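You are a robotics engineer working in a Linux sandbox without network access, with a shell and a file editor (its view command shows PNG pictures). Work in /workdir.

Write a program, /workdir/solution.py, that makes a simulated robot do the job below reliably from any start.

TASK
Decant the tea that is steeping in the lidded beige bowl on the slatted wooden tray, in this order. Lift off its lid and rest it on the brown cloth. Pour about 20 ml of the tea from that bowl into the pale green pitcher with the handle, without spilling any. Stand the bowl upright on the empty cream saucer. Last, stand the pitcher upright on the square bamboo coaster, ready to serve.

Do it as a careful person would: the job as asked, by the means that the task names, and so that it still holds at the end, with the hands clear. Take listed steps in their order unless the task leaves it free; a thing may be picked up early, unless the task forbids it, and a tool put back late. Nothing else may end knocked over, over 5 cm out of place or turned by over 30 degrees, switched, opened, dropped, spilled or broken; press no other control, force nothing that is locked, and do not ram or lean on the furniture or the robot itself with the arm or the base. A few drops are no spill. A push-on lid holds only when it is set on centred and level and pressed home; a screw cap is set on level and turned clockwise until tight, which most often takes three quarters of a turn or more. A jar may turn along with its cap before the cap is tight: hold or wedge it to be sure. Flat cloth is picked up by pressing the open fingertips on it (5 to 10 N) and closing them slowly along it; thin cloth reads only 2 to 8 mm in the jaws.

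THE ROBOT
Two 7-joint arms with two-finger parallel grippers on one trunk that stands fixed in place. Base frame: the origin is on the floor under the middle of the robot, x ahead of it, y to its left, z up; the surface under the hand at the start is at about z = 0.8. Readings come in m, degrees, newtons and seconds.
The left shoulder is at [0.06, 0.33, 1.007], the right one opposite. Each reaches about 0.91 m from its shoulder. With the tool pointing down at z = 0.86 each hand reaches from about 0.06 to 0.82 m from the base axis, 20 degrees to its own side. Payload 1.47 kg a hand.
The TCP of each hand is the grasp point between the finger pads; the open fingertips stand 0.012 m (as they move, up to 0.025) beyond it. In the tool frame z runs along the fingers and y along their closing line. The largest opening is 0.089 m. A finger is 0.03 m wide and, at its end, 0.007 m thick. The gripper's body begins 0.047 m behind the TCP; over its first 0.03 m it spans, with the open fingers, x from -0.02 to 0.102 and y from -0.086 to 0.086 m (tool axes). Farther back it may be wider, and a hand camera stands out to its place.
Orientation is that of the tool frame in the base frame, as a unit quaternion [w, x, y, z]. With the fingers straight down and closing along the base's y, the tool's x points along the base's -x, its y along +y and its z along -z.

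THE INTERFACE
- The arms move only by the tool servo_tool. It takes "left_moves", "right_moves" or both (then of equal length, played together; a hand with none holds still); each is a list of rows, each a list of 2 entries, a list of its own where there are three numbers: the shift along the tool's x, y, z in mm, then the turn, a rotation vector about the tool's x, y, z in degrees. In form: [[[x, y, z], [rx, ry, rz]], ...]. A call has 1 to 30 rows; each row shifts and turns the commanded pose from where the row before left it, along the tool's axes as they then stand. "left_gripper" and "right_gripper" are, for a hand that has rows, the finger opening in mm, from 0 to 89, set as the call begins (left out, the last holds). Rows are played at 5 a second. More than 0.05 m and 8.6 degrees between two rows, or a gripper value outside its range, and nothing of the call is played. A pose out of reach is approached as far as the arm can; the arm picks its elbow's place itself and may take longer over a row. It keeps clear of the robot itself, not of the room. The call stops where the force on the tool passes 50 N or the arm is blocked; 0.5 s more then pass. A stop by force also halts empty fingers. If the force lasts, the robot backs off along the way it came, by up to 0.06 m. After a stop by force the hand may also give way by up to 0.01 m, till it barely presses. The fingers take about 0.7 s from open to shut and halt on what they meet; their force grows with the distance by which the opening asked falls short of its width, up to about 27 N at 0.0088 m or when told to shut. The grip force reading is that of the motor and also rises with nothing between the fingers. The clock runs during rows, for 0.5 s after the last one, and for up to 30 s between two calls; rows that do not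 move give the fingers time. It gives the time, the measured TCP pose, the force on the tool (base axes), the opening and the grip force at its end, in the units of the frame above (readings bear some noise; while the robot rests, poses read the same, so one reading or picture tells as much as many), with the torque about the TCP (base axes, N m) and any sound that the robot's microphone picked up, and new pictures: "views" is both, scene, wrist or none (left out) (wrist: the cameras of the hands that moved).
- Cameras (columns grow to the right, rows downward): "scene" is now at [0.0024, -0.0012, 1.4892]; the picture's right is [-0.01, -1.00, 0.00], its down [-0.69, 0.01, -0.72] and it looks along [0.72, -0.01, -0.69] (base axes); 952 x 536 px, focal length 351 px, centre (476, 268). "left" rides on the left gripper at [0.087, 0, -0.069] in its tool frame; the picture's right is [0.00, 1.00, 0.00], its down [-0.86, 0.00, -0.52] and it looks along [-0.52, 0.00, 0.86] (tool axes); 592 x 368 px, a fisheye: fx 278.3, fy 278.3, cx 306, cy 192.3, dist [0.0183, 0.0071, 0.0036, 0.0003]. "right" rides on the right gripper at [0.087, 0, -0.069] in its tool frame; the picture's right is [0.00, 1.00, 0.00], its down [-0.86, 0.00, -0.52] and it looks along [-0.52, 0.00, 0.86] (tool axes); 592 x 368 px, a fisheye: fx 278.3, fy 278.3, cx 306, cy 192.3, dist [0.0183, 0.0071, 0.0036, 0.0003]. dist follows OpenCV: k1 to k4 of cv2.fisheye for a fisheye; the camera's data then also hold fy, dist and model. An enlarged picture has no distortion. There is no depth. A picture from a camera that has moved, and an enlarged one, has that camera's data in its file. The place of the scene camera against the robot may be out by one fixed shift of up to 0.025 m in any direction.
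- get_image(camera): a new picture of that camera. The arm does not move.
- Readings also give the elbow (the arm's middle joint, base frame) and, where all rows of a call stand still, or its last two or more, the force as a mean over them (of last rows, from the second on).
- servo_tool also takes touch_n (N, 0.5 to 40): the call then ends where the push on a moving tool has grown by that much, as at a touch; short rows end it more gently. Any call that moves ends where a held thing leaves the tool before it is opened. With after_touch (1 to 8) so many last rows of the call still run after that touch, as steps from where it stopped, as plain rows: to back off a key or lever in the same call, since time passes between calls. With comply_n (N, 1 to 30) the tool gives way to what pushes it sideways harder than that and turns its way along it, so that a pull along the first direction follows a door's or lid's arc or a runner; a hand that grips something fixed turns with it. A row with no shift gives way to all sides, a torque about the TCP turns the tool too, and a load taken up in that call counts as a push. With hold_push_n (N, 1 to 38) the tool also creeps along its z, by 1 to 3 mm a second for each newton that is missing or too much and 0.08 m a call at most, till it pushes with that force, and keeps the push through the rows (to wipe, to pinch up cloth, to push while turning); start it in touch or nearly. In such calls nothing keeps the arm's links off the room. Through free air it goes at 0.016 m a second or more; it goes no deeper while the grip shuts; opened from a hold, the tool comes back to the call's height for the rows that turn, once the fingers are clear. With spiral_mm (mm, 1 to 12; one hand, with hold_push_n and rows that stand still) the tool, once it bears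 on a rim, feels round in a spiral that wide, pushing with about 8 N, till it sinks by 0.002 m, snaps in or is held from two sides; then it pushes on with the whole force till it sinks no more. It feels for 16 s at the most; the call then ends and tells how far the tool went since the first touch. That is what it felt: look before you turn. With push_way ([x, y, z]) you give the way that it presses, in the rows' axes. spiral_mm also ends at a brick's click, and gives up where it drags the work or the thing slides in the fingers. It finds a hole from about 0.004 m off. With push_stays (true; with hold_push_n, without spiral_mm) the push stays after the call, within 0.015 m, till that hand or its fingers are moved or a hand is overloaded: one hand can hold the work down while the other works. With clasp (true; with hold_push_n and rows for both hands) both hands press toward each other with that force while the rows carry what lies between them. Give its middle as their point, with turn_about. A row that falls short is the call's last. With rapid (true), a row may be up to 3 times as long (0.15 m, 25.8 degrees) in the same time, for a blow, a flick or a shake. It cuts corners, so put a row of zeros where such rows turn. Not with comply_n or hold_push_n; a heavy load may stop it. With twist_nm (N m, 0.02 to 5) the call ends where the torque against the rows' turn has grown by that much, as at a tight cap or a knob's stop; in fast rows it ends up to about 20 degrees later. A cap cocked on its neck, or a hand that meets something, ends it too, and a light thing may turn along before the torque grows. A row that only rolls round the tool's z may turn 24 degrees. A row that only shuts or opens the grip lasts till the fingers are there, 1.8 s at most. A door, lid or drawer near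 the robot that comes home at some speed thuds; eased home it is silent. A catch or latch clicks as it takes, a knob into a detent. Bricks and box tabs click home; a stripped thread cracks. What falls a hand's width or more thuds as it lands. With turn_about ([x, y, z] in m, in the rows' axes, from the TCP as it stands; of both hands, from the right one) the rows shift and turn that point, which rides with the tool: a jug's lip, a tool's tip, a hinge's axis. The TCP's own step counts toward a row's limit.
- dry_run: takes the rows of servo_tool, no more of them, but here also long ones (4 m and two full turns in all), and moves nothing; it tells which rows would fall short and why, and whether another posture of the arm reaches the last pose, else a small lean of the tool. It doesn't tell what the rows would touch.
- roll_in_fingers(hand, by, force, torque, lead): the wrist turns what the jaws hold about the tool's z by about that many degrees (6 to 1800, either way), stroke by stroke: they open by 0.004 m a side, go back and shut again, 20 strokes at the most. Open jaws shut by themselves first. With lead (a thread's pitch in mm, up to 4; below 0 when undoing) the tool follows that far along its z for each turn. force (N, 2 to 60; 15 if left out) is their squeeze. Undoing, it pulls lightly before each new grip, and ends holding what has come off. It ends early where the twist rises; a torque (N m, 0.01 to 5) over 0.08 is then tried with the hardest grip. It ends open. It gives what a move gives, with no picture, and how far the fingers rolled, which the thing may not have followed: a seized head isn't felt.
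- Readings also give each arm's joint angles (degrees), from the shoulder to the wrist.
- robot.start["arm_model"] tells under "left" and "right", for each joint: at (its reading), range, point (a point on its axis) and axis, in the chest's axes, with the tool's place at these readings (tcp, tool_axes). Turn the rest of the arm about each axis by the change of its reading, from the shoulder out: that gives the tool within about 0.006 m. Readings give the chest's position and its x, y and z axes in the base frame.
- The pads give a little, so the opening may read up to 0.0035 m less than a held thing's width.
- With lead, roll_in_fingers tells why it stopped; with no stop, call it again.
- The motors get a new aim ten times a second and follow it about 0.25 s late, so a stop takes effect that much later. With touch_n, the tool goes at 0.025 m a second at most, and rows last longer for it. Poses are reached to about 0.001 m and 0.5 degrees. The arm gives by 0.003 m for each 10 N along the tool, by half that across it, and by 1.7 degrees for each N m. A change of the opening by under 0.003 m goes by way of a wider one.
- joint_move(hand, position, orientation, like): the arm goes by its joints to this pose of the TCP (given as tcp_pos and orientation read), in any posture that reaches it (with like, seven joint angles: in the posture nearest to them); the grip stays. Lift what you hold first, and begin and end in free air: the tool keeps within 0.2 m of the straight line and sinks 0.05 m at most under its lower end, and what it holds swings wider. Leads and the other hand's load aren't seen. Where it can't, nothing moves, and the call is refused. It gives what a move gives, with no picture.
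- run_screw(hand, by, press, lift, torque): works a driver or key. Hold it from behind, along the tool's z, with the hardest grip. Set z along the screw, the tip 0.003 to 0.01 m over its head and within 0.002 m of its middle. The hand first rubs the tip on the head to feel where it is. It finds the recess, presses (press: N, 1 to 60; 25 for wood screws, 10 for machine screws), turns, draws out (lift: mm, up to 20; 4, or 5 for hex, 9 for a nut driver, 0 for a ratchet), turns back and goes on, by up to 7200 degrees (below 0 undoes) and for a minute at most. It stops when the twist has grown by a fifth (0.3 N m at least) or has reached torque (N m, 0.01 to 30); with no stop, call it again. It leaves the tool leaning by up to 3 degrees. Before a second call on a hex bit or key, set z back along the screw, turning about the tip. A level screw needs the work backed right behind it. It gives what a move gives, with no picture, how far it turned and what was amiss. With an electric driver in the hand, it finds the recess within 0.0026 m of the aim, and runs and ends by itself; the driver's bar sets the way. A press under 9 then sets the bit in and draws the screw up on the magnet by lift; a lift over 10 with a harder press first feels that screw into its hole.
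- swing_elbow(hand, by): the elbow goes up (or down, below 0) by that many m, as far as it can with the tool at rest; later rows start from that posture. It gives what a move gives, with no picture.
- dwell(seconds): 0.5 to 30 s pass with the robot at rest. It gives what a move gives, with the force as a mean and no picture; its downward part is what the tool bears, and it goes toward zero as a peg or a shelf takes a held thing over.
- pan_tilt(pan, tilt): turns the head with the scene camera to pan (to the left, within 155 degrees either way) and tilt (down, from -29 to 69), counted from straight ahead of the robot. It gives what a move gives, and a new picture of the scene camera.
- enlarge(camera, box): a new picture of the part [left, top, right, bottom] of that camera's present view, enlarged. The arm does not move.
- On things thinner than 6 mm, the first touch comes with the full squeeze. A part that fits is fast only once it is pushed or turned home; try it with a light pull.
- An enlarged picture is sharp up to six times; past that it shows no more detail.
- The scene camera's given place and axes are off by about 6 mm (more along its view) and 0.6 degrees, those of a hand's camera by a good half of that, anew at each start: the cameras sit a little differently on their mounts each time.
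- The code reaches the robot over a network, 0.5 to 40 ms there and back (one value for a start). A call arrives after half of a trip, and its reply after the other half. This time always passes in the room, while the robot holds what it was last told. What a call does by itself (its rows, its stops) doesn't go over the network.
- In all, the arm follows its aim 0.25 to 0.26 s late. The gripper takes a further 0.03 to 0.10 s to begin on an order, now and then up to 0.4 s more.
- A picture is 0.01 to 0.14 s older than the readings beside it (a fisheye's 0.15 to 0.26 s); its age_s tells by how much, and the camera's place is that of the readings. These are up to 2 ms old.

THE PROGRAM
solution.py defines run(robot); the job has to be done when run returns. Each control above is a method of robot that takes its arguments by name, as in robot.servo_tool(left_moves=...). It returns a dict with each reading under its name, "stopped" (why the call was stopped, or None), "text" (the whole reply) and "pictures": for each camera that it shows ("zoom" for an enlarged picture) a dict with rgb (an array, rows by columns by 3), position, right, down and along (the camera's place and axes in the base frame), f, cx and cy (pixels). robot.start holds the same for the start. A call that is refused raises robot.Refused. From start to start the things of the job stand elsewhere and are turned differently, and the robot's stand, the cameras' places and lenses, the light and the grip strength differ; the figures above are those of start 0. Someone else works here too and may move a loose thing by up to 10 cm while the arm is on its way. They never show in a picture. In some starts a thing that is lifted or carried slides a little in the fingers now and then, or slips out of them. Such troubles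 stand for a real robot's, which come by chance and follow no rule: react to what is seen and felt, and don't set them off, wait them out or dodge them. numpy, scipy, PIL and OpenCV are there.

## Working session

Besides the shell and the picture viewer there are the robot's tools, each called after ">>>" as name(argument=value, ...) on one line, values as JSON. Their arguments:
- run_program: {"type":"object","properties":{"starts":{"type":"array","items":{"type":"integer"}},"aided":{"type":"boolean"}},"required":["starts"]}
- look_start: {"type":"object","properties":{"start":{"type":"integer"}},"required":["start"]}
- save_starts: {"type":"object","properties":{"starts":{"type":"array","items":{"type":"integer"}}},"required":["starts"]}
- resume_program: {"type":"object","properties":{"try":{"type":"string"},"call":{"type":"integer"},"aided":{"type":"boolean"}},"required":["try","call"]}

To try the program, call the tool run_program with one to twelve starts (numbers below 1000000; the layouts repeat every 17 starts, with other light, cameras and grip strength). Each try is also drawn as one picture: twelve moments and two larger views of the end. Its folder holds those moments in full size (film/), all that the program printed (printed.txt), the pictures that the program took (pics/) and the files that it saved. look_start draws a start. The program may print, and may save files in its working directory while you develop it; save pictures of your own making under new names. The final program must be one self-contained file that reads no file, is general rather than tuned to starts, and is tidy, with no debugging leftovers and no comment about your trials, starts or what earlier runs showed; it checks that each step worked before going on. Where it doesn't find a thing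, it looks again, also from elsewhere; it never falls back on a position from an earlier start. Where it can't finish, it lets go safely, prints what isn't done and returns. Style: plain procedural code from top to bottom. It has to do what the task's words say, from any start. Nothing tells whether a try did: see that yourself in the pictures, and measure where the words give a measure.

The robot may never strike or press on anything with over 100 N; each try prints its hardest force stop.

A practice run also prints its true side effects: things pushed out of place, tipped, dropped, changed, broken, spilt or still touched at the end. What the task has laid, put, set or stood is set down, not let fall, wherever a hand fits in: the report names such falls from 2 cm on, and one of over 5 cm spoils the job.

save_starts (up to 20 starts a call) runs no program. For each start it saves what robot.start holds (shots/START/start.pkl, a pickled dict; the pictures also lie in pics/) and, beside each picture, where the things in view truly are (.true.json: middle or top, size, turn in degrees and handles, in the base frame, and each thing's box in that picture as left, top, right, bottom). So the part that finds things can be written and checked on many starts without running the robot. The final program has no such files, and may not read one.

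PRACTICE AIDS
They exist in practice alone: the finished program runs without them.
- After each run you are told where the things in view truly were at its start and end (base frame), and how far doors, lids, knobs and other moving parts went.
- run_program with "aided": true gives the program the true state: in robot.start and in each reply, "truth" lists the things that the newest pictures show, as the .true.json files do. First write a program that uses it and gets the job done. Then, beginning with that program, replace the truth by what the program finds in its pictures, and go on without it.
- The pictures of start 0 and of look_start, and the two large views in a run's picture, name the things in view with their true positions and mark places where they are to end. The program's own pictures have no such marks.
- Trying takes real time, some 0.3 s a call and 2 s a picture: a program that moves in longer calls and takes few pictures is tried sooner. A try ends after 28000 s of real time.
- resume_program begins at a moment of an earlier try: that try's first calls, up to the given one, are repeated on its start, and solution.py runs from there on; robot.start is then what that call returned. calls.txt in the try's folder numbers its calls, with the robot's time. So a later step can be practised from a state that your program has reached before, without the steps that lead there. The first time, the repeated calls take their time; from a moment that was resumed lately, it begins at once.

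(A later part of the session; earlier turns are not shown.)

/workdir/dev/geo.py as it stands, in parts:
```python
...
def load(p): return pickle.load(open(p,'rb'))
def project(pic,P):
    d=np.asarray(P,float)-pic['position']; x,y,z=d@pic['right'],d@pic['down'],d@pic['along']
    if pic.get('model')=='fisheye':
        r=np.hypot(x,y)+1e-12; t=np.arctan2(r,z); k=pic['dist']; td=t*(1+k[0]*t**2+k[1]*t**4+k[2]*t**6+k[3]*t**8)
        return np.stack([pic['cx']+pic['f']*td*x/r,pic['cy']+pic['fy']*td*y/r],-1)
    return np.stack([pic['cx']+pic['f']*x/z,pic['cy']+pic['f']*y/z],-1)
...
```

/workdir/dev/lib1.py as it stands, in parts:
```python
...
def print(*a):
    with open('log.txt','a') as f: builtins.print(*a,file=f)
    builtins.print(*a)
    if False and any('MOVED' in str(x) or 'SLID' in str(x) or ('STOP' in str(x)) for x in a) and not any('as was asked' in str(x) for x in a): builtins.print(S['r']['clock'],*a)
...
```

```bash
cd /workdir && cat > dev/col.py <<'E'
import sys,glob,json; sys.path.insert(0,'dev')
from geo import *
np.set_printoptions(precision=2,suppress=True,linewidth=200)
def samp(pic,P):
    uv=project(pic,P).reshape(-1,2); H,W=pic['rgb'].shape[:2]
    ok=(uv[:,0]>1)&(uv[:,0]<W-1)&(uv[:,1]>1)&(uv[:,1]<H-1)
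    im=cv2.GaussianBlur(pic['rgb'].astype(np.float32),(0,0),1)
    return im[uv[ok,1].astype(int),uv[ok,0].astype(int)]
def feat(c): c=np.log(c+4); return np.stack([c[:,0]-c[:,1],c[:,2]-c[:,1],c[:,1]],1)
def disc(c,z,r0,r1): a,r=np.meshgrid(np.linspace(0,6.28,40),np.linspace(r0,r1,8)); return np.stack([c[0]+r*np.cos(a),c[1]+r*np.sin(a),z+0*a],-1)
def counter(pic):
    x,y=np.meshgrid(np.linspace(.25,.55,40),np.linspace(-.5,.5,80)); f=feat(samp(pic,np.stack([x,y,0*x+.8],-1))); return np.median(f,0)
SP={'gaiwan bowl':(0.905,0.0,0.042),'gaiwan saucer':(0.86,0.02,0.046),'tea pitcher':(0.85,0,0.032),'bamboo coaster':(0.805,0,0.036),'tea cloth':(0.805,0.04,0.07)}
if __name__=='__main__':
  for d in ['009_start5','010_start18','010_start23','010_start26','010_start33']:
    ref={}
    for n in ['scene','park_right','park_left']:
        pic=load(glob.glob('runs/%s/*_%s.pkl'%(d,n))[0]); ref[pic['cam']]=counter(pic); print(d,n,ref[pic['cam']])
    for n,things in [('scene',list(SP)),('park_right',list(SP)[:3]),('overlid',list(SP)[:2]),('overbowl',list(SP)[:2]),('overcloth',['tea cloth']),('overpit',['tea pitcher']),('overcoaster',[]),('pitdone',[])]:
        pic=load(glob.glob('runs/%s/*_%s.pkl'%(d,n))[0]); o=''
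        for t in things:
            z,r0,r1=SP[t]; f=feat(samp(pic,disc(pic['truth'][t]['centre'],z,r0,r1)))-ref[pic['cam']]
            if len(f): o+=' %s %s'%(t.split()[1][:4],np.median(f,0))
        if n in('overpit','overcoaster','pitdone'): o+=' counter %s'%(counter(pic)-ref[pic['cam']])
        print('   %-11s'%n,o)
E
python3 dev/col.py
```

```text
009_start5 scene [-0.03  0.13  4.62]
009_start5 park_right [-0.01  0.1   4.51]
009_start5 park_left [-0.03  0.11  4.36]
   scene        bowl [ 0.13 -0.38 -0.13] sauc [ 0.12 -0.3   0.16] pitc [-0.13 -0.23 -0.1 ] coas [ 0.33 -0.66  0.04] clot [ 0.1  -0.22 -0.04]
   park_right   bowl [ 0.11 -0.35 -0.09] sauc [ 0.08 -0.24  0.47] pitc [-0.12 -0.22  0.1 ]
   overlid      bowl [ 0.11 -0.34 -0.01] sauc [ 0.06 -0.2   0.61]
   overbowl     bowl [ 0.13 -0.16  0.13] sauc [ 0.07 -0.23  0.54]
   overcloth    clot [ 0.09 -0.22  0.04]
   overpit      pitc [-0.13 -0.32 -0.42] counter [-0.    0.    0.12]
   overcoaster  counter [-0.    0.   -0.04]
   pitdone      counter [-0.  0.  0.]
010_start18 scene [0.02 0.05 4.55]
010_start18 park_right [0.01 0.04 4.75]
010_start18 park_left [0.   0.07 4.32]
   scene        bowl [ 0.13 -0.39 -0.06] sauc [ 0.11 -0.28  0.37] pitc [-0.16 -0.3  -0.29] coas [ 0.32 -0.56  0.09] clot [ 0.09 -0.22 -0.03]
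   park_right   bowl [ 0.12 -0.36 -0.06] sauc [ 0.07 -0.22  0.52] pitc [-0.14 -0.27 -0.09]
   overlid      bowl [ 0.11 -0.34 -0.21] sauc [ 0.06 -0.19  0.47]
   overbowl     bowl [ 0.22 -0.63 -0.59] sauc [ 0.06 -0.21  0.38]
   overcloth    clot [ 0.09 -0.22 -0.21]
   overpit      pitc [-0.11 -0.22 -0.02] counter [-0.   0.  -0.1]
   overcoaster  counter [ 0.    0.   -0.16]
   pitdone      counter [ 0.    0.   -0.09]
010_start23 scene [0.01 0.1  4.57]
010_start23 park_right [0.   0.07 4.59]
010_start23 park_left [-0.01  0.1   4.46]
   scene        bowl [ 0.12 -0.36  0.01] sauc [ 0.05 -0.17  0.03] pitc [-0.14 -0.29 -0.25] coas [ 0.21 -0.33  0.27] clot [ 0.09 -0.22 -0.05]
   park_right   bowl [ 0.11 -0.33 -0.1 ] sauc [ 0.07 -0.22  0.51] pitc [ 0.01 -0.03 -0.8 ]
   overlid      bowl [ 0.11 -0.35 -0.07] sauc [ 0.05 -0.19  0.67]
   overbowl     bowl [ 0.13 -0.16  0.01] sauc [ 0.05 -0.19  0.45]
   overcloth    clot [ 0.09 -0.22  0.12]
   overpit      pitc [-0.14 -0.29 -0.48] counter [-0.    0.   -0.16]
   overcoaster  counter [-0.01  0.01 -0.  ]
   pitdone      counter [-0.    0.   -0.09]
010_start26 scene [0.02 0.06 4.62]
010_start26 park_right [0.11 0.   4.53]
010_start26 park_left [0.06 0.03 4.33]
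   scene        bowl [ 0.11 -0.36  0.07] sauc [ 0.08 -0.24  0.45] pitc [-0.1  -0.19  0.18] coas [ 0.34 -0.68  0.05] clot [ 0.09 -0.22 -0.04]
   park_right   bowl [ 0.12 -0.37 -0.04] sauc [ 0.07 -0.22  0.54] pitc [-0.12 -0.25 -0.01]
   overlid      bowl [ 0.12 -0.36 -0.14] sauc [ 0.06 -0.2   0.51]
   overbowl     bowl [ 0.2  -0.6  -0.39] sauc [ 0.06 -0.22  0.47]
   overcloth    clot [ 0.09 -0.22 -0.05]
   overpit      pitc [-0.11 -0.23  0.01] counter [ 0.   -0.01 -0.09]
   overcoaster  counter [-0.   -0.   -0.11]
   pitdone      counter [-0.   -0.    0.06]
010_start33 scene [-0.02  0.06  4.69]
010_start33 park_right [-0.   -0.03  4.62]
010_start33 park_left [ 0.03 -0.01  4.39]
   scene        bowl [ 0.17 -0.44 -0.08] sauc [ 0.16 -0.3   0.07] pitc [-0.15 -0.29 -0.23] coas [ 0.24 -0.37  0.24] clot [ 0.09 -0.21 -0.01]
   park_right   bowl [ 0.11 -0.36 -0.08] sauc [ 0.08 -0.23  0.5 ] pitc [-0.08 -0.19  0.12]
   overlid      bowl [ 0.11 -0.36 -0.22] sauc [ 0.07 -0.2   0.49]
   overbowl     bowl [ 0.22 -0.65 -0.52] sauc [ 0.08 -0.26  0.45]
   overcloth    clot [ 0.09 -0.22 -0.06]
   overpit      pitc [-0.11 -0.23  0.17] counter [ 0.   -0.    0.03]
   overcoaster  counter [ 0.01 -0.   -0.04]
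   pitdone      counter [ 0.01 -0.   -0.  ]
```

```bash
cd /workdir && cat > dev/gate.py <<'E'
import sys,glob,json; sys.path.insert(0,'dev')
from col import *
G={'bowl':((10,28),(0.28,0.95),(-0.9,0.45),(255,160,0)),'saucer':((3,32),(0.12,0.42),(0.28,1.2),(255,255,255)),'cloth':((10,36),(0.16,0.30),(-0.45,0.28),(0,0,255)),
   'pitcher':((-55,-8),(0.13,0.6),(-0.9,1.0),(0,255,0)),'coaster':((21,38),(0.5,1.2),(-0.5,0.6),(255,0,255)),'tray':((42,80),(0.55,3),(-2,0.5),(255,0,0))}
def label(pic,ref):
    c=np.log(cv2.GaussianBlur(pic['rgb'].astype(np.float32),(0,0),0.8)+4)
    a,b,l=c[...,0]-c[...,1]-ref[0],c[...,2]-c[...,1]-ref[1],c[...,1]-ref[2]
    hue,sat=np.degrees(np.arctan2(a,-b)),np.hypot(a,b); out=(pic['rgb']*0.4).astype(np.uint8)
    for n,(H,S,L,col) in G.items(): out[(hue>H[0])&(hue<H[1])&(sat>S[0])&(sat<S[1])&(l>L[0])&(l<L[1])]=col
    return out
if __name__=='__main__':
    ims=[]
    for s in (100,103,107,110,113,117):
        pic=load('shots/%d/start.pkl'%s)['pictures']['scene']; ims.append(cv2.resize(label(pic,counter(pic)),(888,500)))
    cv2.imwrite('dev/m.png',np.vstack([np.hstack(ims[i:i+2]) for i in (0,2,4)])[:,:,::-1])
    ims=[]
    for d,n in [('009_start5','overlid'),('010_start18','cal0'),('010_start26','cal1'),('010_start33','overbowl'),('009_start5','overbowl'),('010_start23','overcloth'),('010_start23','atcloth'),('010_start23','nearpit'),('010_start23','nearsaucer'),('010_start23','overpit'),('010_start23','nearcoaster'),('010_start23','pitdone')]:
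        pic=load(glob.glob('runs/%s/*_%s.pkl'%(d,n))[0]); ref=counter(load(glob.glob('runs/%s/*_park_%s.pkl'%(d,pic['cam']))[0])); ims.append(label(pic,ref))
    cv2.imwrite('dev/m2.png',np.vstack([np.hstack(ims[i:i+3]) for i in (0,3,6,9)])[:,:,::-1])
E
python3 dev/gate.py; python3 - <<'E'
import json,glob
z=set()
for f in glob.glob('/workdir/shots/*/pics/000_scene.true.json'):
    for t in json.load(open(f))['things']:
        if t['name'] in('gaiwan bowl','tea pitcher'): z.add((t['name'],t['centre'][2],tuple(t['size'])))
print(z)
E
```

```text
{('gaiwan bowl', 0.878, (0.092, 0.092, 0.057)), ('tea pitcher', 0.837, (0.109, 0.08, 0.074))}
```

View /workdir/dev/m.png

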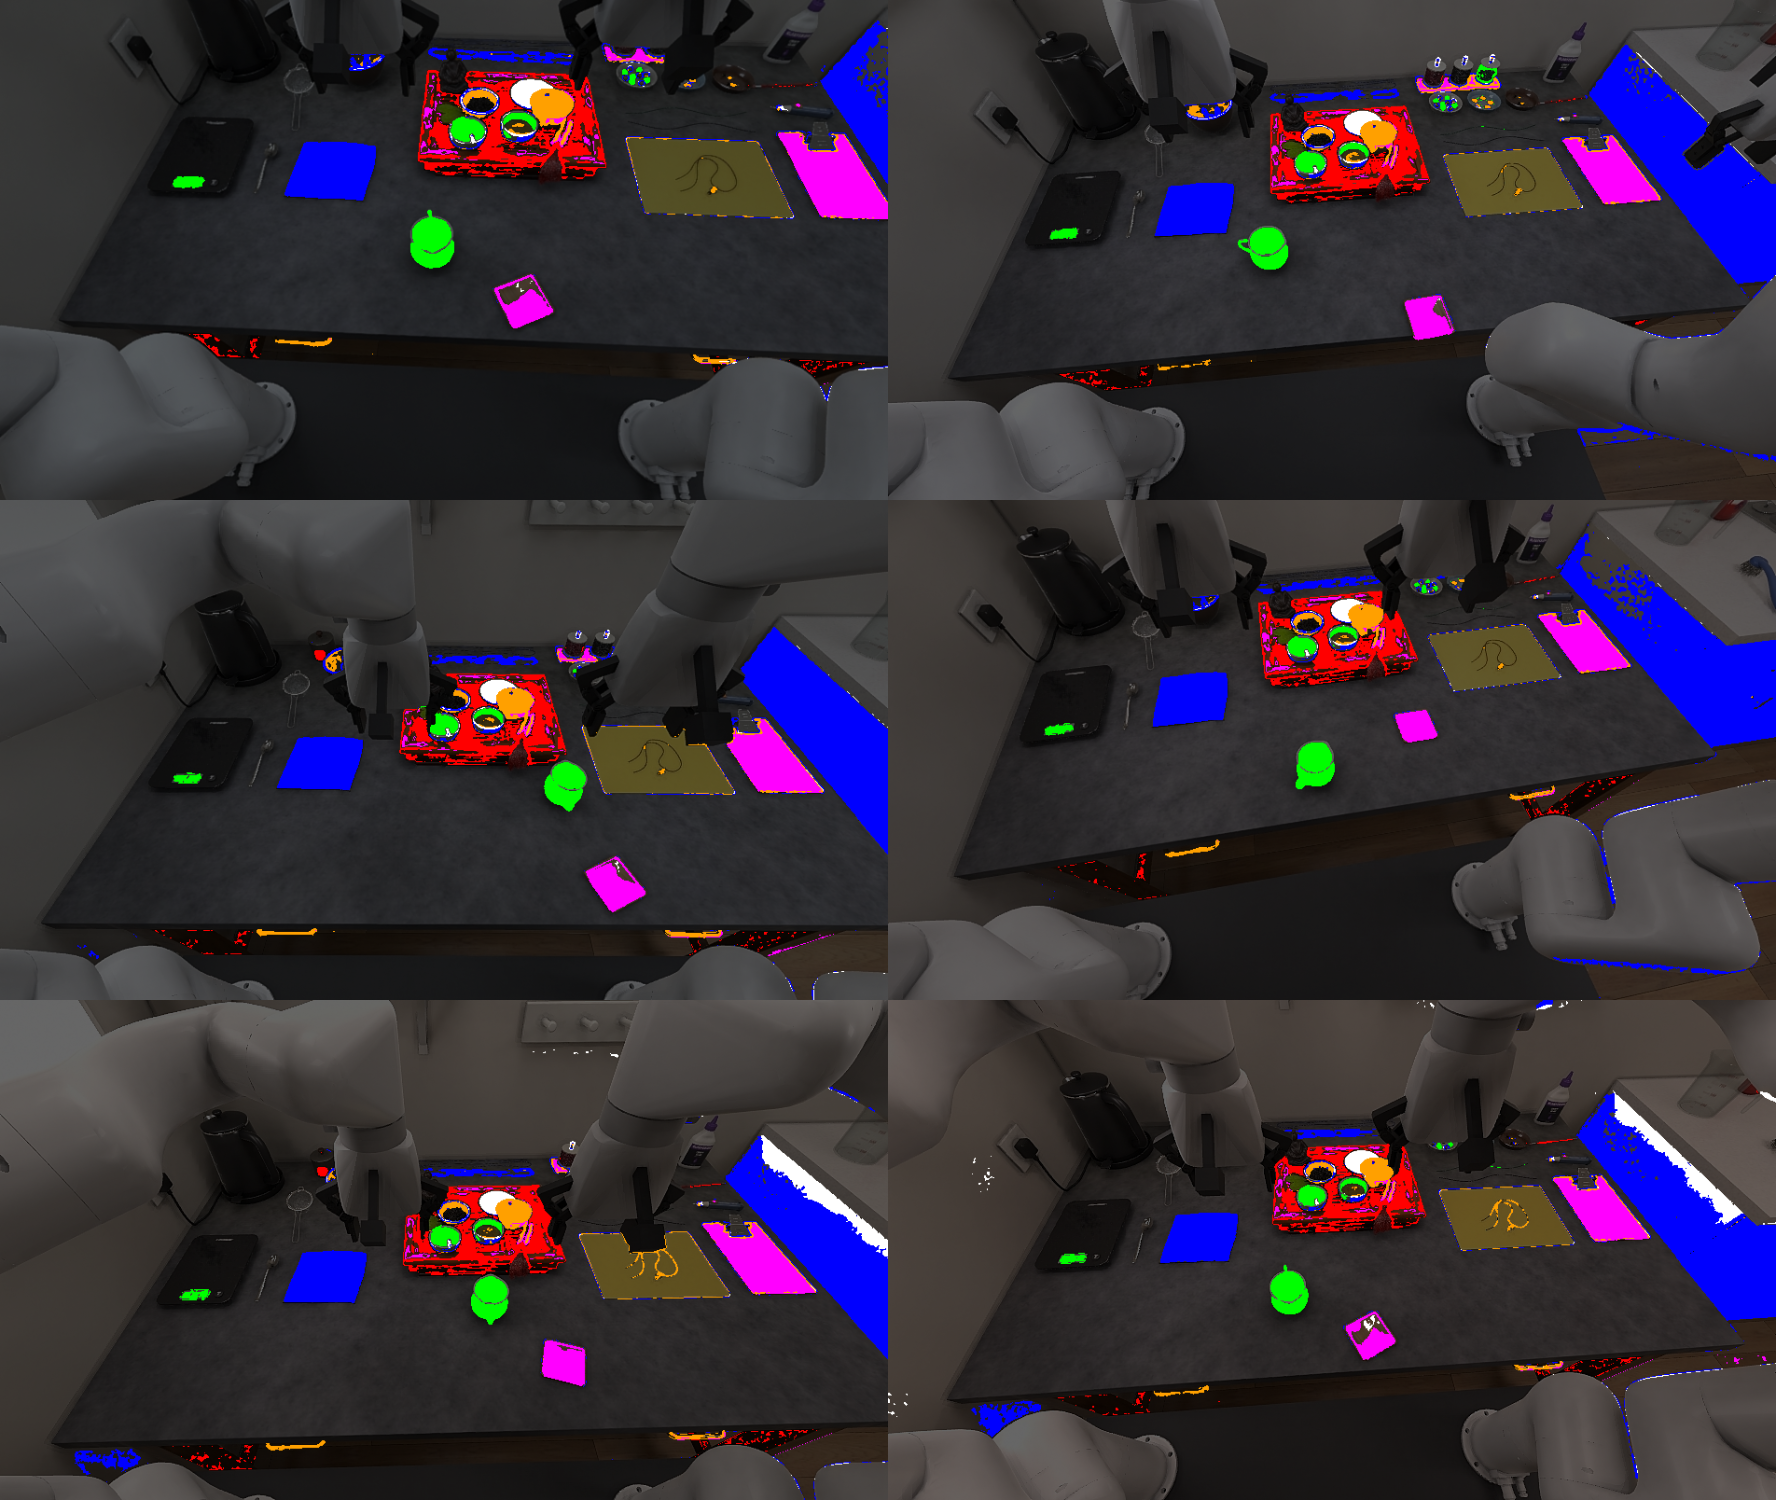

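View /workdir/dev/m2.png

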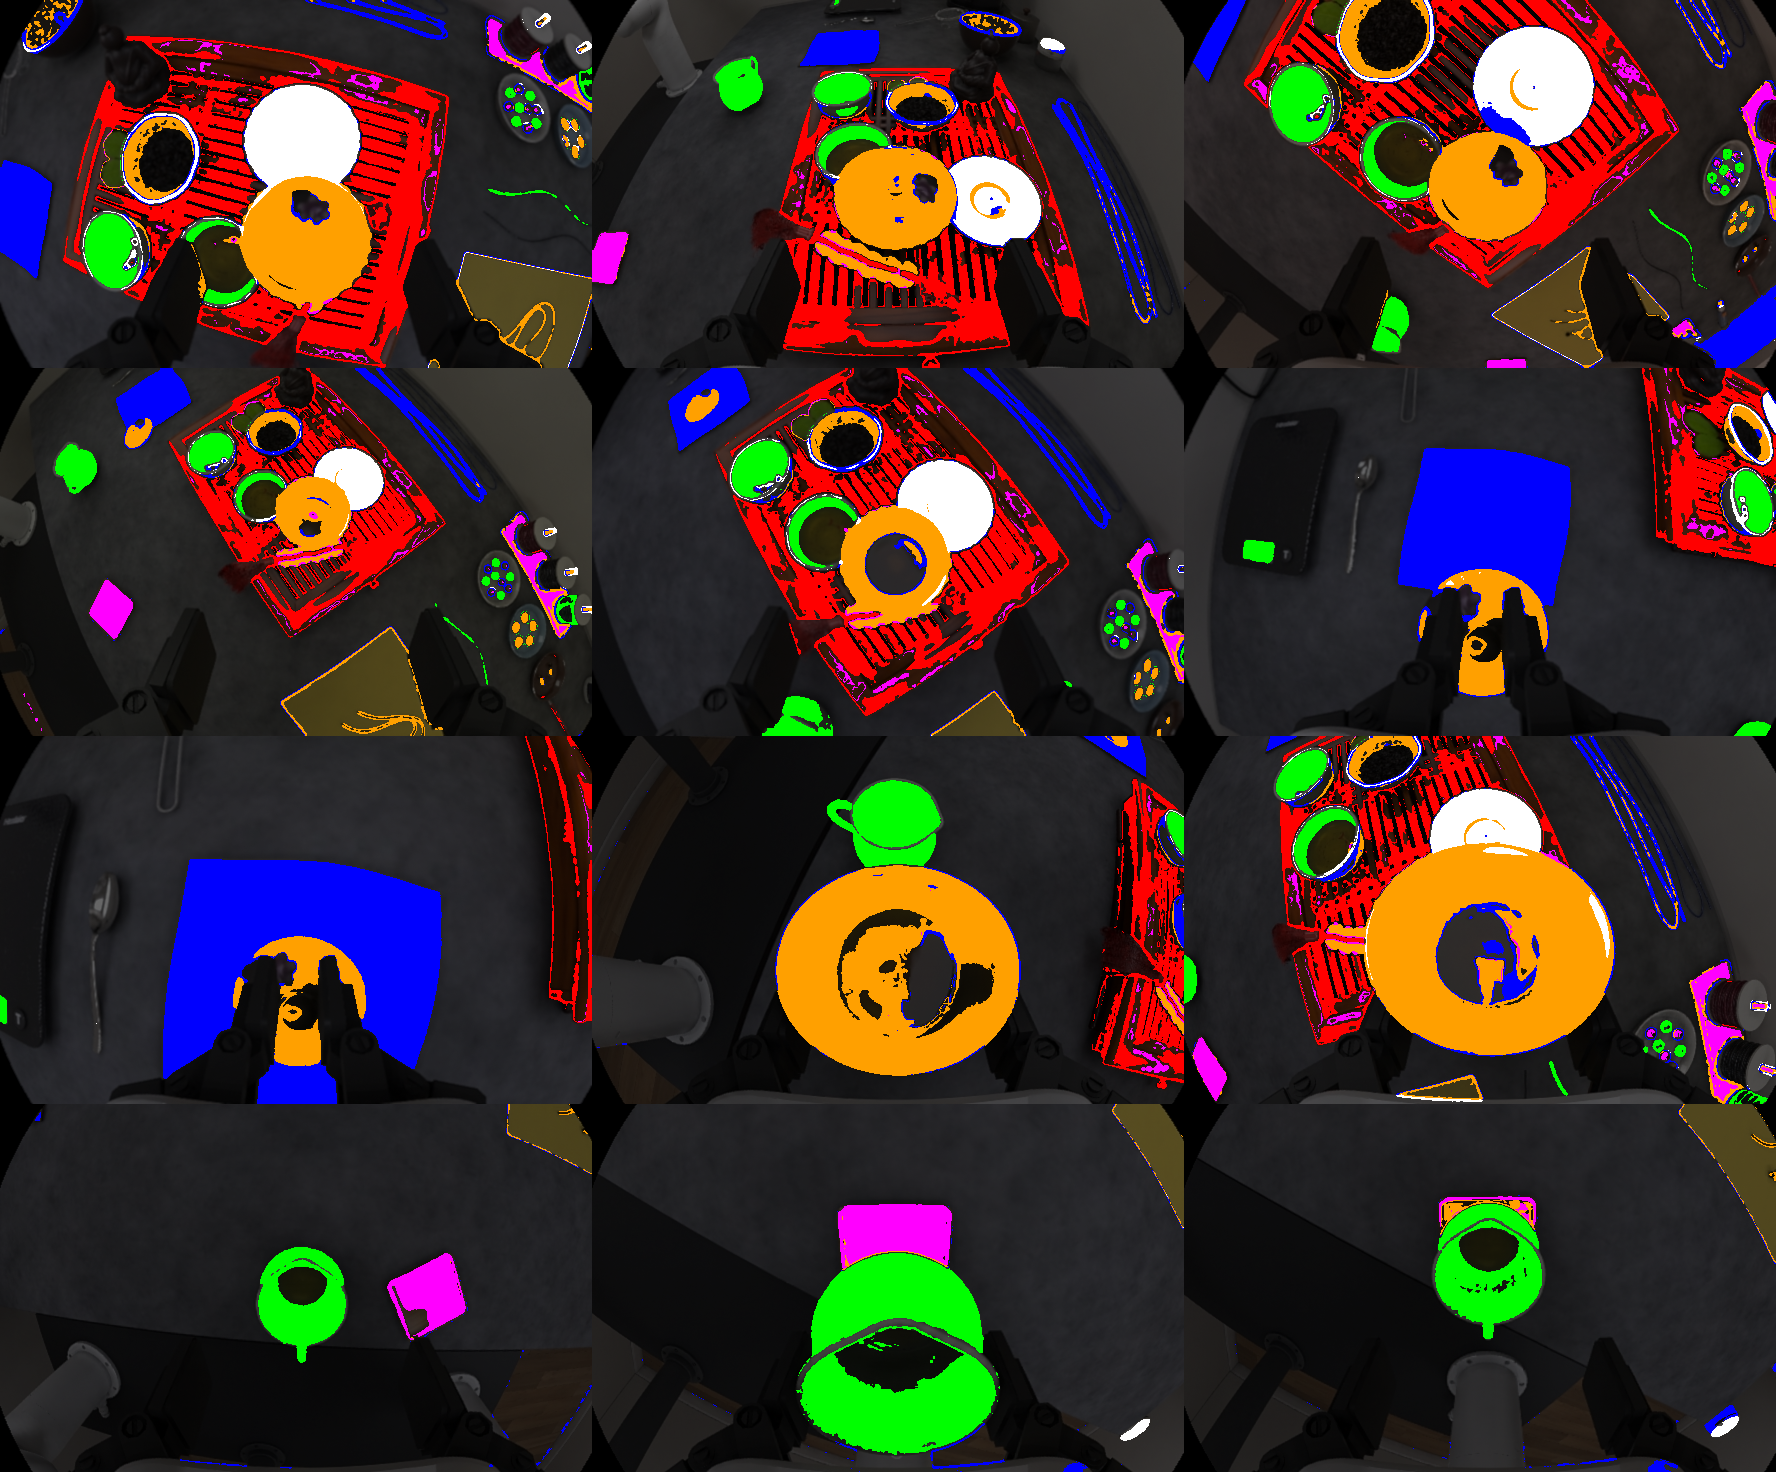

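```bash
cd /workdir && mkdir -p src && cat > src/a_head.py <<'E'
"""Decant tea: lid onto the cloth, 20 ml into the pitcher, bowl onto the saucer, pitcher onto the coaster.

Lengths are in metres, angles in degrees, volumes in ml; places are in the base frame.
"""
import cv2
import numpy as np
from scipy.optimize import least_squares
from scipy.spatial.transform import Rotation

UP = np.array([0.0, 0.0, 1.0])
SHOULDER = {"left": np.array([0.06, 0.33]), "right": np.array([0.06, -0.33])}
CAMERA_PLACE = np.array([0.087, 0.0, -0.069])  # hand camera, in the tool frame
CAMERA_VIEW = np.array([-0.52, 0.0, 0.854])
COUNTER, TRAY = 0.800, 0.850  # heights of the two work surfaces

# Ranges of hue, saturation and lightness, all taken against the grey of the counter.
COLOURS = {
    "beige": ((8, 30), (0.27, 1.0), (-1.0, 0.6)),
    "cream": ((3, 32), (0.11, 0.42), (0.2, 1.3)),
    "brown": ((10, 36), (0.16, 0.30), (-0.5, 0.35)),
    "green": ((-60, -4), (0.10, 0.7), (-1.0, 1.1)),
    "bamboo": ((18, 42), (0.28, 1.2), (-0.7, 0.7)),
    "red": ((42, 80), (0.55, 3.0), (-2.0, 0.5)),
}
# Colour, outline, radius or half side, and the height of that outline where the thing first stands.
THINGS = {
    "bowl": ("beige", "round", 0.0460, TRAY + 0.0555),
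    "saucer": ("cream", "round", 0.0515, TRAY + 0.0130),
    "cup": ("green", "round", 0.0375, TRAY + 0.0320),
    "lid": ("beige", "round", 0.0370, COUNTER + 0.0065),
    "pitcher": ("green", "round", 0.0375, COUNTER + 0.0725),
    "coaster": ("bamboo", "square", 0.0425, COUNTER + 0.0070),
    "cloth": ("brown", "square", 0.0820, COUNTER + 0.0040),
}
E
cat > src/b_geom.py <<'E'


# ---------------------------------------------------------------- geometry

def way(heading):
    return np.array([np.cos(np.radians(heading)), np.sin(np.radians(heading)), 0.0])


def tool_axes(heading, pitch):
    """Tool frame whose fingers point along heading, pitch below level, with the camera on top."""
    c, s = np.cos(np.radians(pitch)), np.sin(np.radians(pitch))
    x, z = s * way(heading) + c * UP, c * way(heading) - s * UP
    return np.column_stack([x, np.cross(z, x), z])


def bearing(hand, place):
    dx, dy = place[:2] - SHOULDER[hand]
    return np.degrees(np.arctan2(dy, dx))


def apart(a, b):
    """Level distance between two places."""
    return np.linalg.norm(np.asarray(a)[:2] - np.asarray(b)[:2])


def at_height(place, z):
    return np.array([place[0], place[1], z])


def spokes(count, axis=UP):
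    """Unit vectors all round an axis."""
    u = np.cross([0.0, 1.0, 0.0], axis)
    u /= np.linalg.norm(u)
    angles = np.linspace(0, 2 * np.pi, count, endpoint=False)[:, None]
    return np.cos(angles) * u + np.sin(angles) * np.cross(axis, u)
E
cat > src/c_pics.py <<'E'


# ---------------------------------------------------------------- pictures

def prepare(raw):
    """A picture as the finders use it: camera model, log colours and a mask of hidden pixels."""
    tone = np.log(cv2.GaussianBlur(raw["rgb"].astype(np.float32), (0, 0), 0.8) + 4)
    return {
        "tone": tone, "hidden": np.zeros(tone.shape[:2], np.uint8),
        "position": np.array(raw["position"], float),
        "axes": np.column_stack([raw["right"], raw["down"], raw["along"]]),
        "focal": np.array([raw["f"], raw.get("fy", raw["f"])]),
        "middle": np.array([raw["cx"], raw["cy"]]) - 0.5,
        "dist": raw["dist"] if raw.get("model") == "fisheye" else None,
    }


def remount(pic, error):
    """The picture with its camera shifted and turned by a mounting error, given in the camera's axes."""
    return dict(pic, position=pic["position"] + pic["axes"] @ error[:3],
                axes=pic["axes"] @ Rotation.from_rotvec(error[3:]).as_matrix())


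def project(pic, points):
    d = (points - pic["position"]) @ pic["axes"]
    if pic["dist"] is None:
        scale = 1 / np.maximum(d[..., 2], 1e-3)
    else:
        off = np.hypot(d[..., 0], d[..., 1]) + 1e-9
        angle = np.arctan2(off, d[..., 2])
        scale = angle * np.polyval([*pic["dist"][::-1], 1], angle ** 2) / off
    return pic["middle"] + pic["focal"] * d[..., :2] * scale[..., None]


def read_pixels(pic, pixels):
    """Log colours at a 2-D array of pixels, and which of them are in view."""
    pixels = np.clip(pixels, -9, 9999).astype(np.float32)
    tone = cv2.remap(pic["tone"], pixels, None, cv2.INTER_LINEAR, borderMode=cv2.BORDER_REPLICATE)
    hidden = cv2.remap(pic["hidden"], pixels, None, cv2.INTER_NEAREST, borderValue=1)
    return tone, hidden == 0


def hide(pic, points):
    """Mark what lies behind the hull of these points as not in view."""
    cv2.fillConvexPoly(pic["hidden"], cv2.convexHull(project(pic, points).astype(np.int32)), 1)


def plan_grid(middle, half, step):
    steps = np.arange(-round(half / step), round(half / step) + 1) * step
    x, y = np.meshgrid(steps, steps, indexing="ij")
    return middle + np.stack([x, y, 0 * x], -1)


def counter_grey(pic):
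    """Log colour of the bare counter before the robot, the reference for all colours."""
    tone, seen = read_pixels(pic, project(pic, plan_grid(np.array([0.42, 0.0, COUNTER]), 0.2, 0.005)))
    red, green, blue = tone[seen].T
    return np.median(green) + np.array([np.median(red - green), 0, np.median(blue - green)], np.float32)


def has_colour(tone, colour):
    red, blue = tone[..., 0] - tone[..., 1], tone[..., 2] - tone[..., 1]
    values = np.degrees(np.arctan2(red, -blue)), np.hypot(red, blue), tone[..., 1]
    return np.all([(low < v) & (v < high) for v, (low, high) in zip(values, COLOURS[colour])], axis=0)


def tray_outline(pic):
    """Corners of the largest red patch at the tray's height, or None."""
    grid = plan_grid(np.array([0.6, 0.0, TRAY]), 0.6, 0.005)
    tone, seen = read_pixels(pic, project(pic, grid))
    red = cv2.morphologyEx((has_colour(tone, "red") & seen).astype(np.uint8), cv2.MORPH_CLOSE, np.ones((5, 5)))
    count, labels, stats, _ = cv2.connectedComponentsWithStats(red)
    if count < 2 or stats[1:, cv2.CC_STAT_AREA].max() * 0.005 ** 2 < 0.03:
        return None
    return cv2.convexHull(grid[labels == 1 + stats[1:, cv2.CC_STAT_AREA].argmax()][:, :2].astype(np.float32))[:, 0]


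def within(outline, grid):
    step = grid[1, 0, 0] - grid[0, 0, 0]
    corners = np.round((outline - grid[0, 0, :2]) / step)[:, ::-1].astype(np.int32)
    return cv2.fillConvexPoly(np.zeros(grid.shape[:2], np.uint8), corners, 1) > 0


def round_scores(pic, grid, colour, radius):
    """For each grid point, how much of a circle about it is an edge with this colour inside."""
    step = grid[1, 0, 0] - grid[0, 0, 0]
    tone, seen = read_pixels(pic, project(pic, grid))
    coloured = has_colour(tone, colour)
    hits, views = np.zeros(seen.shape), np.zeros(seen.shape)
    for spoke in spokes(48):
        def ring(image, r):
            return np.roll(image, np.round(-r * spoke[:2] / step).astype(int), (0, 1))
        edge = np.abs(ring(tone, radius - step) - ring(tone, radius + step)).sum(-1)
        in_view = ring(seen, radius + step) & ring(seen, radius - 0.007)
        hits += np.minimum(edge / 0.5, 1) * (ring(coloured, radius - 0.007) & in_view)
        views += in_view
    return hits / np.maximum(views, 20)


def square_scores(pic, grid, colour, half):
    """For each grid point, how well a square about it has this colour and its surroundings do not."""
    step = grid[1, 0, 0] - grid[0, 0, 0]
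    tone, seen = read_pixels(pic, project(pic, grid))
    coloured, seen = (has_colour(tone, colour) & seen).astype(np.float32), seen.astype(np.float32)
    offsets = plan_grid(np.zeros(3), 1.42 * (half + 0.015), step)
    scores = []
    for turn in np.arange(0, 90, 7.5):
        extent = np.maximum(abs(offsets @ way(turn)), abs(offsets @ way(turn + 90)))
        inner, border = extent < half, (extent >= half) & (extent < half + 0.015)
        shares = [cv2.filter2D(coloured, -1, k) / np.maximum(cv2.filter2D(seen, -1, k), 0.25)
                  for k in (inner / inner.sum(), border / border.sum())]
        scores.append(shares[0] - shares[1])
    return np.max(scores, axis=0)


def circle_edges(pic, middle, radius, axis, window):
    """The strongest edge within window of a circle, on each spoke: (spokes, pixels, outward normals)."""
    rays = spokes(96, axis)
    pixels = project(pic, middle + radius * rays)
    along = np.roll(pixels, -1, 0) - np.roll(pixels, 1, 0)
    normals = along[:, ::-1] * [1, -1] / np.linalg.norm(along, axis=1, keepdims=True)
    reach = window * pic["focal"][0] / np.linalg.norm(middle - pic["position"]) + 1
    line = pixels[:, None] + np.arange(-reach, reach, 0.25)[None, :, None] * normals[:, None]
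    tone, seen = read_pixels(pic, line)
    slope = np.linalg.norm(np.exp(tone[:, 4:] / 2) - np.exp(tone[:, :-4] / 2), axis=-1)
    keep = seen.all(1)
    return rays[keep], line[np.arange(len(line)), slope.argmax(1) + 2][keep], normals[keep]


def misfit(pic, middle, radius, edges):
    """Pixels by which a circle misses its edges."""
    rays, pixels, normals = edges
    return ((project(pic, middle + radius * rays) - pixels) * normals).sum(1)


def solve(residuals, start):
    return least_squares(residuals, start, loss="cauchy", f_scale=0.6, x_scale=0.001)


def fit_circle(pic, middle, radius):
    """Level circle of known height and size, fitted to the edges about it."""
    for window in (0.004, 0.002):
        edges = circle_edges(pic, middle, radius, UP, window)
        if len(edges[0]) < 12:
            break
        middle = at_height(solve(lambda xy: misfit(pic, at_height(xy, middle[2]), radius, edges), middle[:2]).x,
                           middle[2])
    return middle


def find(pic, name, near, reach, tray, shun=()):
    """Middle of the thing's outline at near's height and within reach of near, with its score."""
    colour, outline, size, _ = THINGS[name]
    step = 0.004 if reach > 0.2 else 0.002 if outline == "round" else 0.0015
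    grid = plan_grid(near, reach + 1.5 * size, step)
    scores = (round_scores if outline == "round" else square_scores)(pic, grid, colour, size)
    allowed = np.linalg.norm(grid - near, axis=-1) <= reach
    allowed &= within(tray, grid) == (THINGS[name][3] > TRAY and name != "pitcher")
    for place in shun:
        allowed &= np.linalg.norm((grid - place)[..., :2], axis=-1) > size
    scores = scores * allowed
    best = np.unravel_index(scores.argmax(), scores.shape)
    return (fit_circle(pic, grid[best], size) if outline == "round" else grid[best]), scores[best], scores, grid
E
cat > dev/pt.py <<'E'
import sys,glob,json,pickle,time
import numpy as np
exec(''.join(open('/workdir/src/%s.py'%n).read() for n in ['a_head','b_geom','c_pics']))
np.set_printoptions(precision=1,suppress=True,linewidth=200)
TN={'bowl':'gaiwan bowl','saucer':'gaiwan saucer','pitcher':'tea pitcher','coaster':'bamboo coaster','cloth':'tea cloth','lid':'gaiwan lid'}
def true(T,n):
    t=T[TN[n]]; c=np.array(t['centre'])
    if n=='pitcher': c=c-0.0135*way(t['yaw'])
    return c
def load(p): return pickle.load(open(p,'rb'))
def second(scores,grid,p,r=0.03): return (scores*(np.linalg.norm((grid-p)[...,:2],axis=-1)>r)).max()
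E
cat > dev/t4.py <<'E'
exec(open('/workdir/dev/pt.py').read())
items=[]
for d in sorted(glob.glob('shots/*'),key=lambda s:int(s[6:])):
    T={}
    for c in ['scene','left','right']:
        for t in json.load(open(f'{d}/pics/000_{c}.true.json'))['things']: T[t['name']]=t
    items.append((d,load(d+'/start.pkl')['pictures']['scene'],T))
for f in glob.glob('runs/*/01_scene.pkl'): r=load(f); items.append((f[5:16],r,r['truth']))
for d,raw,T in items:
    t0=time.time(); pic=prepare(raw); pic['tone']-=counter_grey(pic); tray=tray_outline(pic); o=''
    if tray is None: print(d,'no tray'); continue
    for n in ['bowl','saucer','pitcher','coaster','cloth']:
        p,s,sc,g=find(pic,n,np.array([0.5,0,THINGS[n][3]]),0.75,tray)
        o+=' | %s %4.0f %4.0f %.2f/%.2f'%(n[:4],*(p-true(T,n))[:2]*1000,s,second(sc,g,p,0.08))
    print('%-11s'%d,o,'%.1fs'%(time.time()-t0))
E
python3 dev/t4.py
```

```text
shots/0      | bowl    1   14 0.99/0.46 | sauc    3   14 0.67/0.29 | pitc  -20   11 0.98/0.37 | coas    5   16 0.93/0.54 | clot    5    6 0.90/0.27 2.9s
shots/1      | bowl  -14    9 1.00/0.55 | sauc  -16    9 0.70/0.29 | pitc  -35   -4 0.98/0.40 | coas   -3    6 0.80/0.54 | clot  -11    2 0.89/0.27 2.9s
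shots/2      | bowl  -30   10 0.90/0.44 | sauc  -32   11 0.69/0.25 | pitc  -36    8 0.98/0.39 | coas  -22   10 0.93/0.73 | clot  -23    2 0.90/0.27 2.6s
shots/3      | bowl   -9   21 0.99/0.58 | sauc  -13   21 0.67/0.29 | pitc  -29    8 0.99/0.37 | coas   -1   23 0.95/0.53 | clot  -11    6 0.89/0.27 2.3s
shots/4      | bowl   -9    6 0.99/0.48 | sauc  -12    4 0.67/0.26 | pitc    7   -3 0.95/0.62 | coas   -2    6 0.92/0.66 | clot   -3   -8 0.89/0.27 2.7s
shots/5      | bowl  -10   14 0.99/0.44 | sauc  -14   13 0.62/0.29 | pitc  -28   30 0.97/0.65 | coas    7   17 0.93/0.71 | clot   -7   -2 0.89/0.27 2.7s
shots/6      | bowl  -21   23 0.87/0.47 | sauc  -26   23 0.71/0.28 | pitc  -24   25 1.00/0.37 | coas   -4   26 0.94/0.81 | clot  -15   10 0.88/0.26 2.5s
shots/7      | bowl   -6    5 0.96/0.65 | sauc   -5    7 0.65/0.32 | pitc  -27    4 0.99/0.60 | coas   -5    7 0.93/0.89 | clot   -3    6 0.90/0.29 2.7s
shots/8      | bowl  -22    1 0.99/0.53 | sauc  -24    1 0.67/0.34 | pitc  -33   -0 0.98/0.40 | coas  -14    4 0.97/0.66 | clot  -13   -8 0.88/0.28 2.9s
shots/9      | bowl    7    7 0.98/0.41 | sauc   10   10 0.66/0.31 | pitc  -28   27 0.99/0.43 | coas    3   18 0.90/0.71 | clot   11   12 0.87/0.31 3.0s
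shots/10     | bowl  -22    7 0.75/0.53 | sauc  -22    8 0.67/0.21 | pitc  -40    1 1.00/0.36 | coas  -16   10 0.94/0.67 | clot  -15    0 0.90/0.27 3.3s
shots/11     | bowl  -34  -10 0.70/0.45 | sauc  -38   -9 0.65/0.27 | pitc  -55   -3 0.98/0.36 | coas  -22   -6 0.94/0.49 | clot  -31  -22 0.90/0.26 3.1s
shots/12     | bowl  -33    8 1.00/0.45 | sauc  -38    6 0.58/0.19 | pitc  -38  -18 0.97/0.65 | coas  -25   12 0.92/0.59 | clot  -27   -8 0.89/0.27 2.4s
shots/13     | bowl   11    2 0.99/0.50 | sauc   14    4 0.67/0.25 | pitc  -12   11 1.00/0.39 | coas    9   11 0.93/0.51 | clot   21    4 0.88/0.30 2.4s
shots/14     | bowl  -12    6 1.00/0.49 | sauc  -17    4 0.67/0.31 | pitc  -26    2 1.00/0.36 | coas    3    7 0.95/0.42 | clot   -7  -12 0.89/0.26 2.8s
shots/15     | bowl  -14   -1 0.99/0.54 | sauc  -15    0 0.67/0.26 | pitc  -36  -11 0.99/0.69 | coas   -8   -4 0.92/0.51 | clot  -15  -10 0.90/0.28 2.7s
shots/16     | bowl   -7  -23 0.98/0.52 | sauc  -10  -23 0.65/0.21 | pitc  -25  -37 0.95/0.64 | coas   -2  -20 0.98/0.70 | clot   -3  -30 0.89/0.27 2.4s
shots/100    | bowl    4  -12 0.99/0.54 | sauc    4  -11 0.65/0.35 | pitc  -19  -16 0.99/0.40 | coas    8  -12 0.93/0.44 | clot    9  -18 0.88/0.29 2.9s
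shots/101    | bowl  -21   21 1.00/0.54 | sauc  -22   21 0.60/0.20 | pitc  -33   -2 0.95/0.67 | coas  -10   20 0.95/0.59 | clot  -15   14 0.88/0.28 3.0s
shots/102    | bowl   -9   -8 1.00/0.46 | sauc  -12   -9 0.65/0.25 | pitc  -25  -10 0.99/0.42 | coas   -3   -4 0.92/0.53 | clot   -3  -22 0.90/0.26 3.0s
shots/103    | bowl  -29  -12 1.00/0.66 | sauc  -31  -13 0.69/0.27 | pitc  -50  -20 0.97/0.68 | coas  -23  -10 0.83/0.59 | clot  -23  -14 0.87/0.29 3.0s
shots/104    | bowl   -3   -6 0.98/0.62 | sauc   -4   -3 0.67/0.35 | pitc    1  -10 0.98/0.41 | coas   -2   -6 0.93/0.47 | clot   -7  -10 0.90/0.28 3.1s
shots/105    | bowl  -37    5 0.99/0.43 | sauc  -39    5 0.67/0.26 | pitc  -53   -4 0.99/0.40 | coas  -29    7 0.97/0.54 | clot  -31  -10 0.89/0.27 3.1s
shots/106    | bowl  -14   20 0.66/0.41 | sauc  -16   21 0.67/0.24 | pitc  -27   -1 0.96/0.32 | coas  -10   18 0.93/0.31 | clot  -11    8 0.90/0.28 3.4s
shots/107    | bowl  -23   15 1.00/0.41 | sauc  -24   16 0.67/0.27 | pitc  -13   13 0.97/0.37 | coas  -17   17 0.94/0.58 | clot  -19   10 0.89/0.28 3.3s
shots/108    | bowl   -6    7 0.98/0.45 | sauc   -4    8 0.73/0.27 | pitc  -28   13 1.00/0.43 | coas   -8   10 0.91/0.54 | clot   -3   10 0.88/0.30 3.4s
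shots/109    | bowl  -17  143 0.54/0.31 | sauc  -17    1 0.62/0.25 | pitc  -16   -5 0.99/0.41 | coas   -1    3 0.93/0.66 | clot   -3  -10 0.80/0.28 3.1s
shots/110    | bowl  -24   -1 0.99/0.57 | sauc  -24   -1 0.67/0.28 | pitc  -38   -1 0.98/0.37 | coas  -18    4 0.97/0.65 | clot  -13   -8 0.88/0.28 3.0s
shots/111    | bowl  -17  -12 0.99/0.42 | sauc  -18  -11 0.62/0.33 | pitc  -37    8 0.99/0.52 | coas  463  278 0.45/0.41 | clot  -17  -20 0.84/0.27 3.0s
shots/112    | bowl  -31    7 1.00/0.43 | sauc  -34    8 0.67/0.26 | pitc  -48   -4 0.99/0.66 | coas  -24    6 0.93/0.43 | clot  -31   -4 0.89/0.27 3.0s
shots/113    | bowl  -10  -18 1.00/0.50 | sauc   -9  -18 0.69/0.22 | pitc  -35  -10 0.98/0.38 | coas   -6  -14 0.95/0.46 | clot   -7  -22 0.89/0.28 3.0s
shots/114    | bowl  -16    8 0.97/0.54 | sauc  -18    8 0.67/0.23 | pitc  -29  -13 0.96/0.66 | coas  -13   12 0.91/0.63 | clot  -15   -4 0.89/0.28 3.1s
shots/115    | bowl   -5   -1 0.99/0.48 | sauc   -6    0 0.69/0.33 | pitc  -23    3 1.00/0.37 | coas    1    3 0.94/0.65 | clot   -3   -8 0.89/0.28 3.1s
shots/116    | bowl   -6  172 0.51/0.20 | sauc   -3   20 0.56/0.34 | pitc  -32   19 1.00/0.35 | coas   -5   19 0.92/0.33 | clot   -3   20 0.88/0.29 3.1s
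shots/117    | bowl  -40   15 0.86/0.44 | sauc  -44   15 0.67/0.21 | pitc  -54    3 1.00/0.37 | coas  -28   12 0.95/0.52 | clot  -35    6 0.88/0.27 3.1s
shots/118    | bowl  -14   -7 1.00/0.59 | sauc  -13   -5 0.67/0.31 | pitc  -36  -19 0.98/0.38 | coas  -14   -4 0.96/0.55 | clot  -15  -10 0.85/0.30 3.2s
shots/119    | bowl  -29   -0 0.99/0.50 | sauc  -31   -1 0.65/0.16 | pitc  -48   -3 0.98/0.38 | coas  -23    0 0.93/0.79 | clot  -27  -14 0.90/0.27 3.3s
010_start18  | bowl  -17   14 0.98/0.62 | sauc  -18   14 0.71/0.24 | pitc  -39   -2 1.00/0.69 | coas   -7   10 0.73/0.54 | clot  -19    2 0.89/0.28 3.2s
010_start26  | bowl    3   -8 0.97/0.68 | sauc    2   -5 0.67/0.27 | pitc  -20   10 0.96/0.42 | coas    7   -2 0.90/0.76 | clot    3  -12 0.89/0.31 3.4s
009_start5/  | bowl  -12   14 1.00/0.54 | sauc  -16   13 0.65/0.31 | pitc  -31   30 0.96/0.64 | coas    3   17 0.92/0.54 | clot   -7   -2 0.89/0.26 3.1s
010_start33  | bowl  -33   10 1.00/0.45 | sauc  -35    9 0.67/0.31 | pitc  -42  -12 0.97/0.68 | coas  -22    8 0.94/0.56 | clot  -27   -2 0.89/0.29 2.8s
010_start23  | bowl  -36   11 1.00/0.45 | sauc  -46    7 0.65/0.24 | pitc  -33   15 0.99/0.62 | coas  -16   18 0.93/0.54 | clot  -23   -6 0.89/0.26 2.9s
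```

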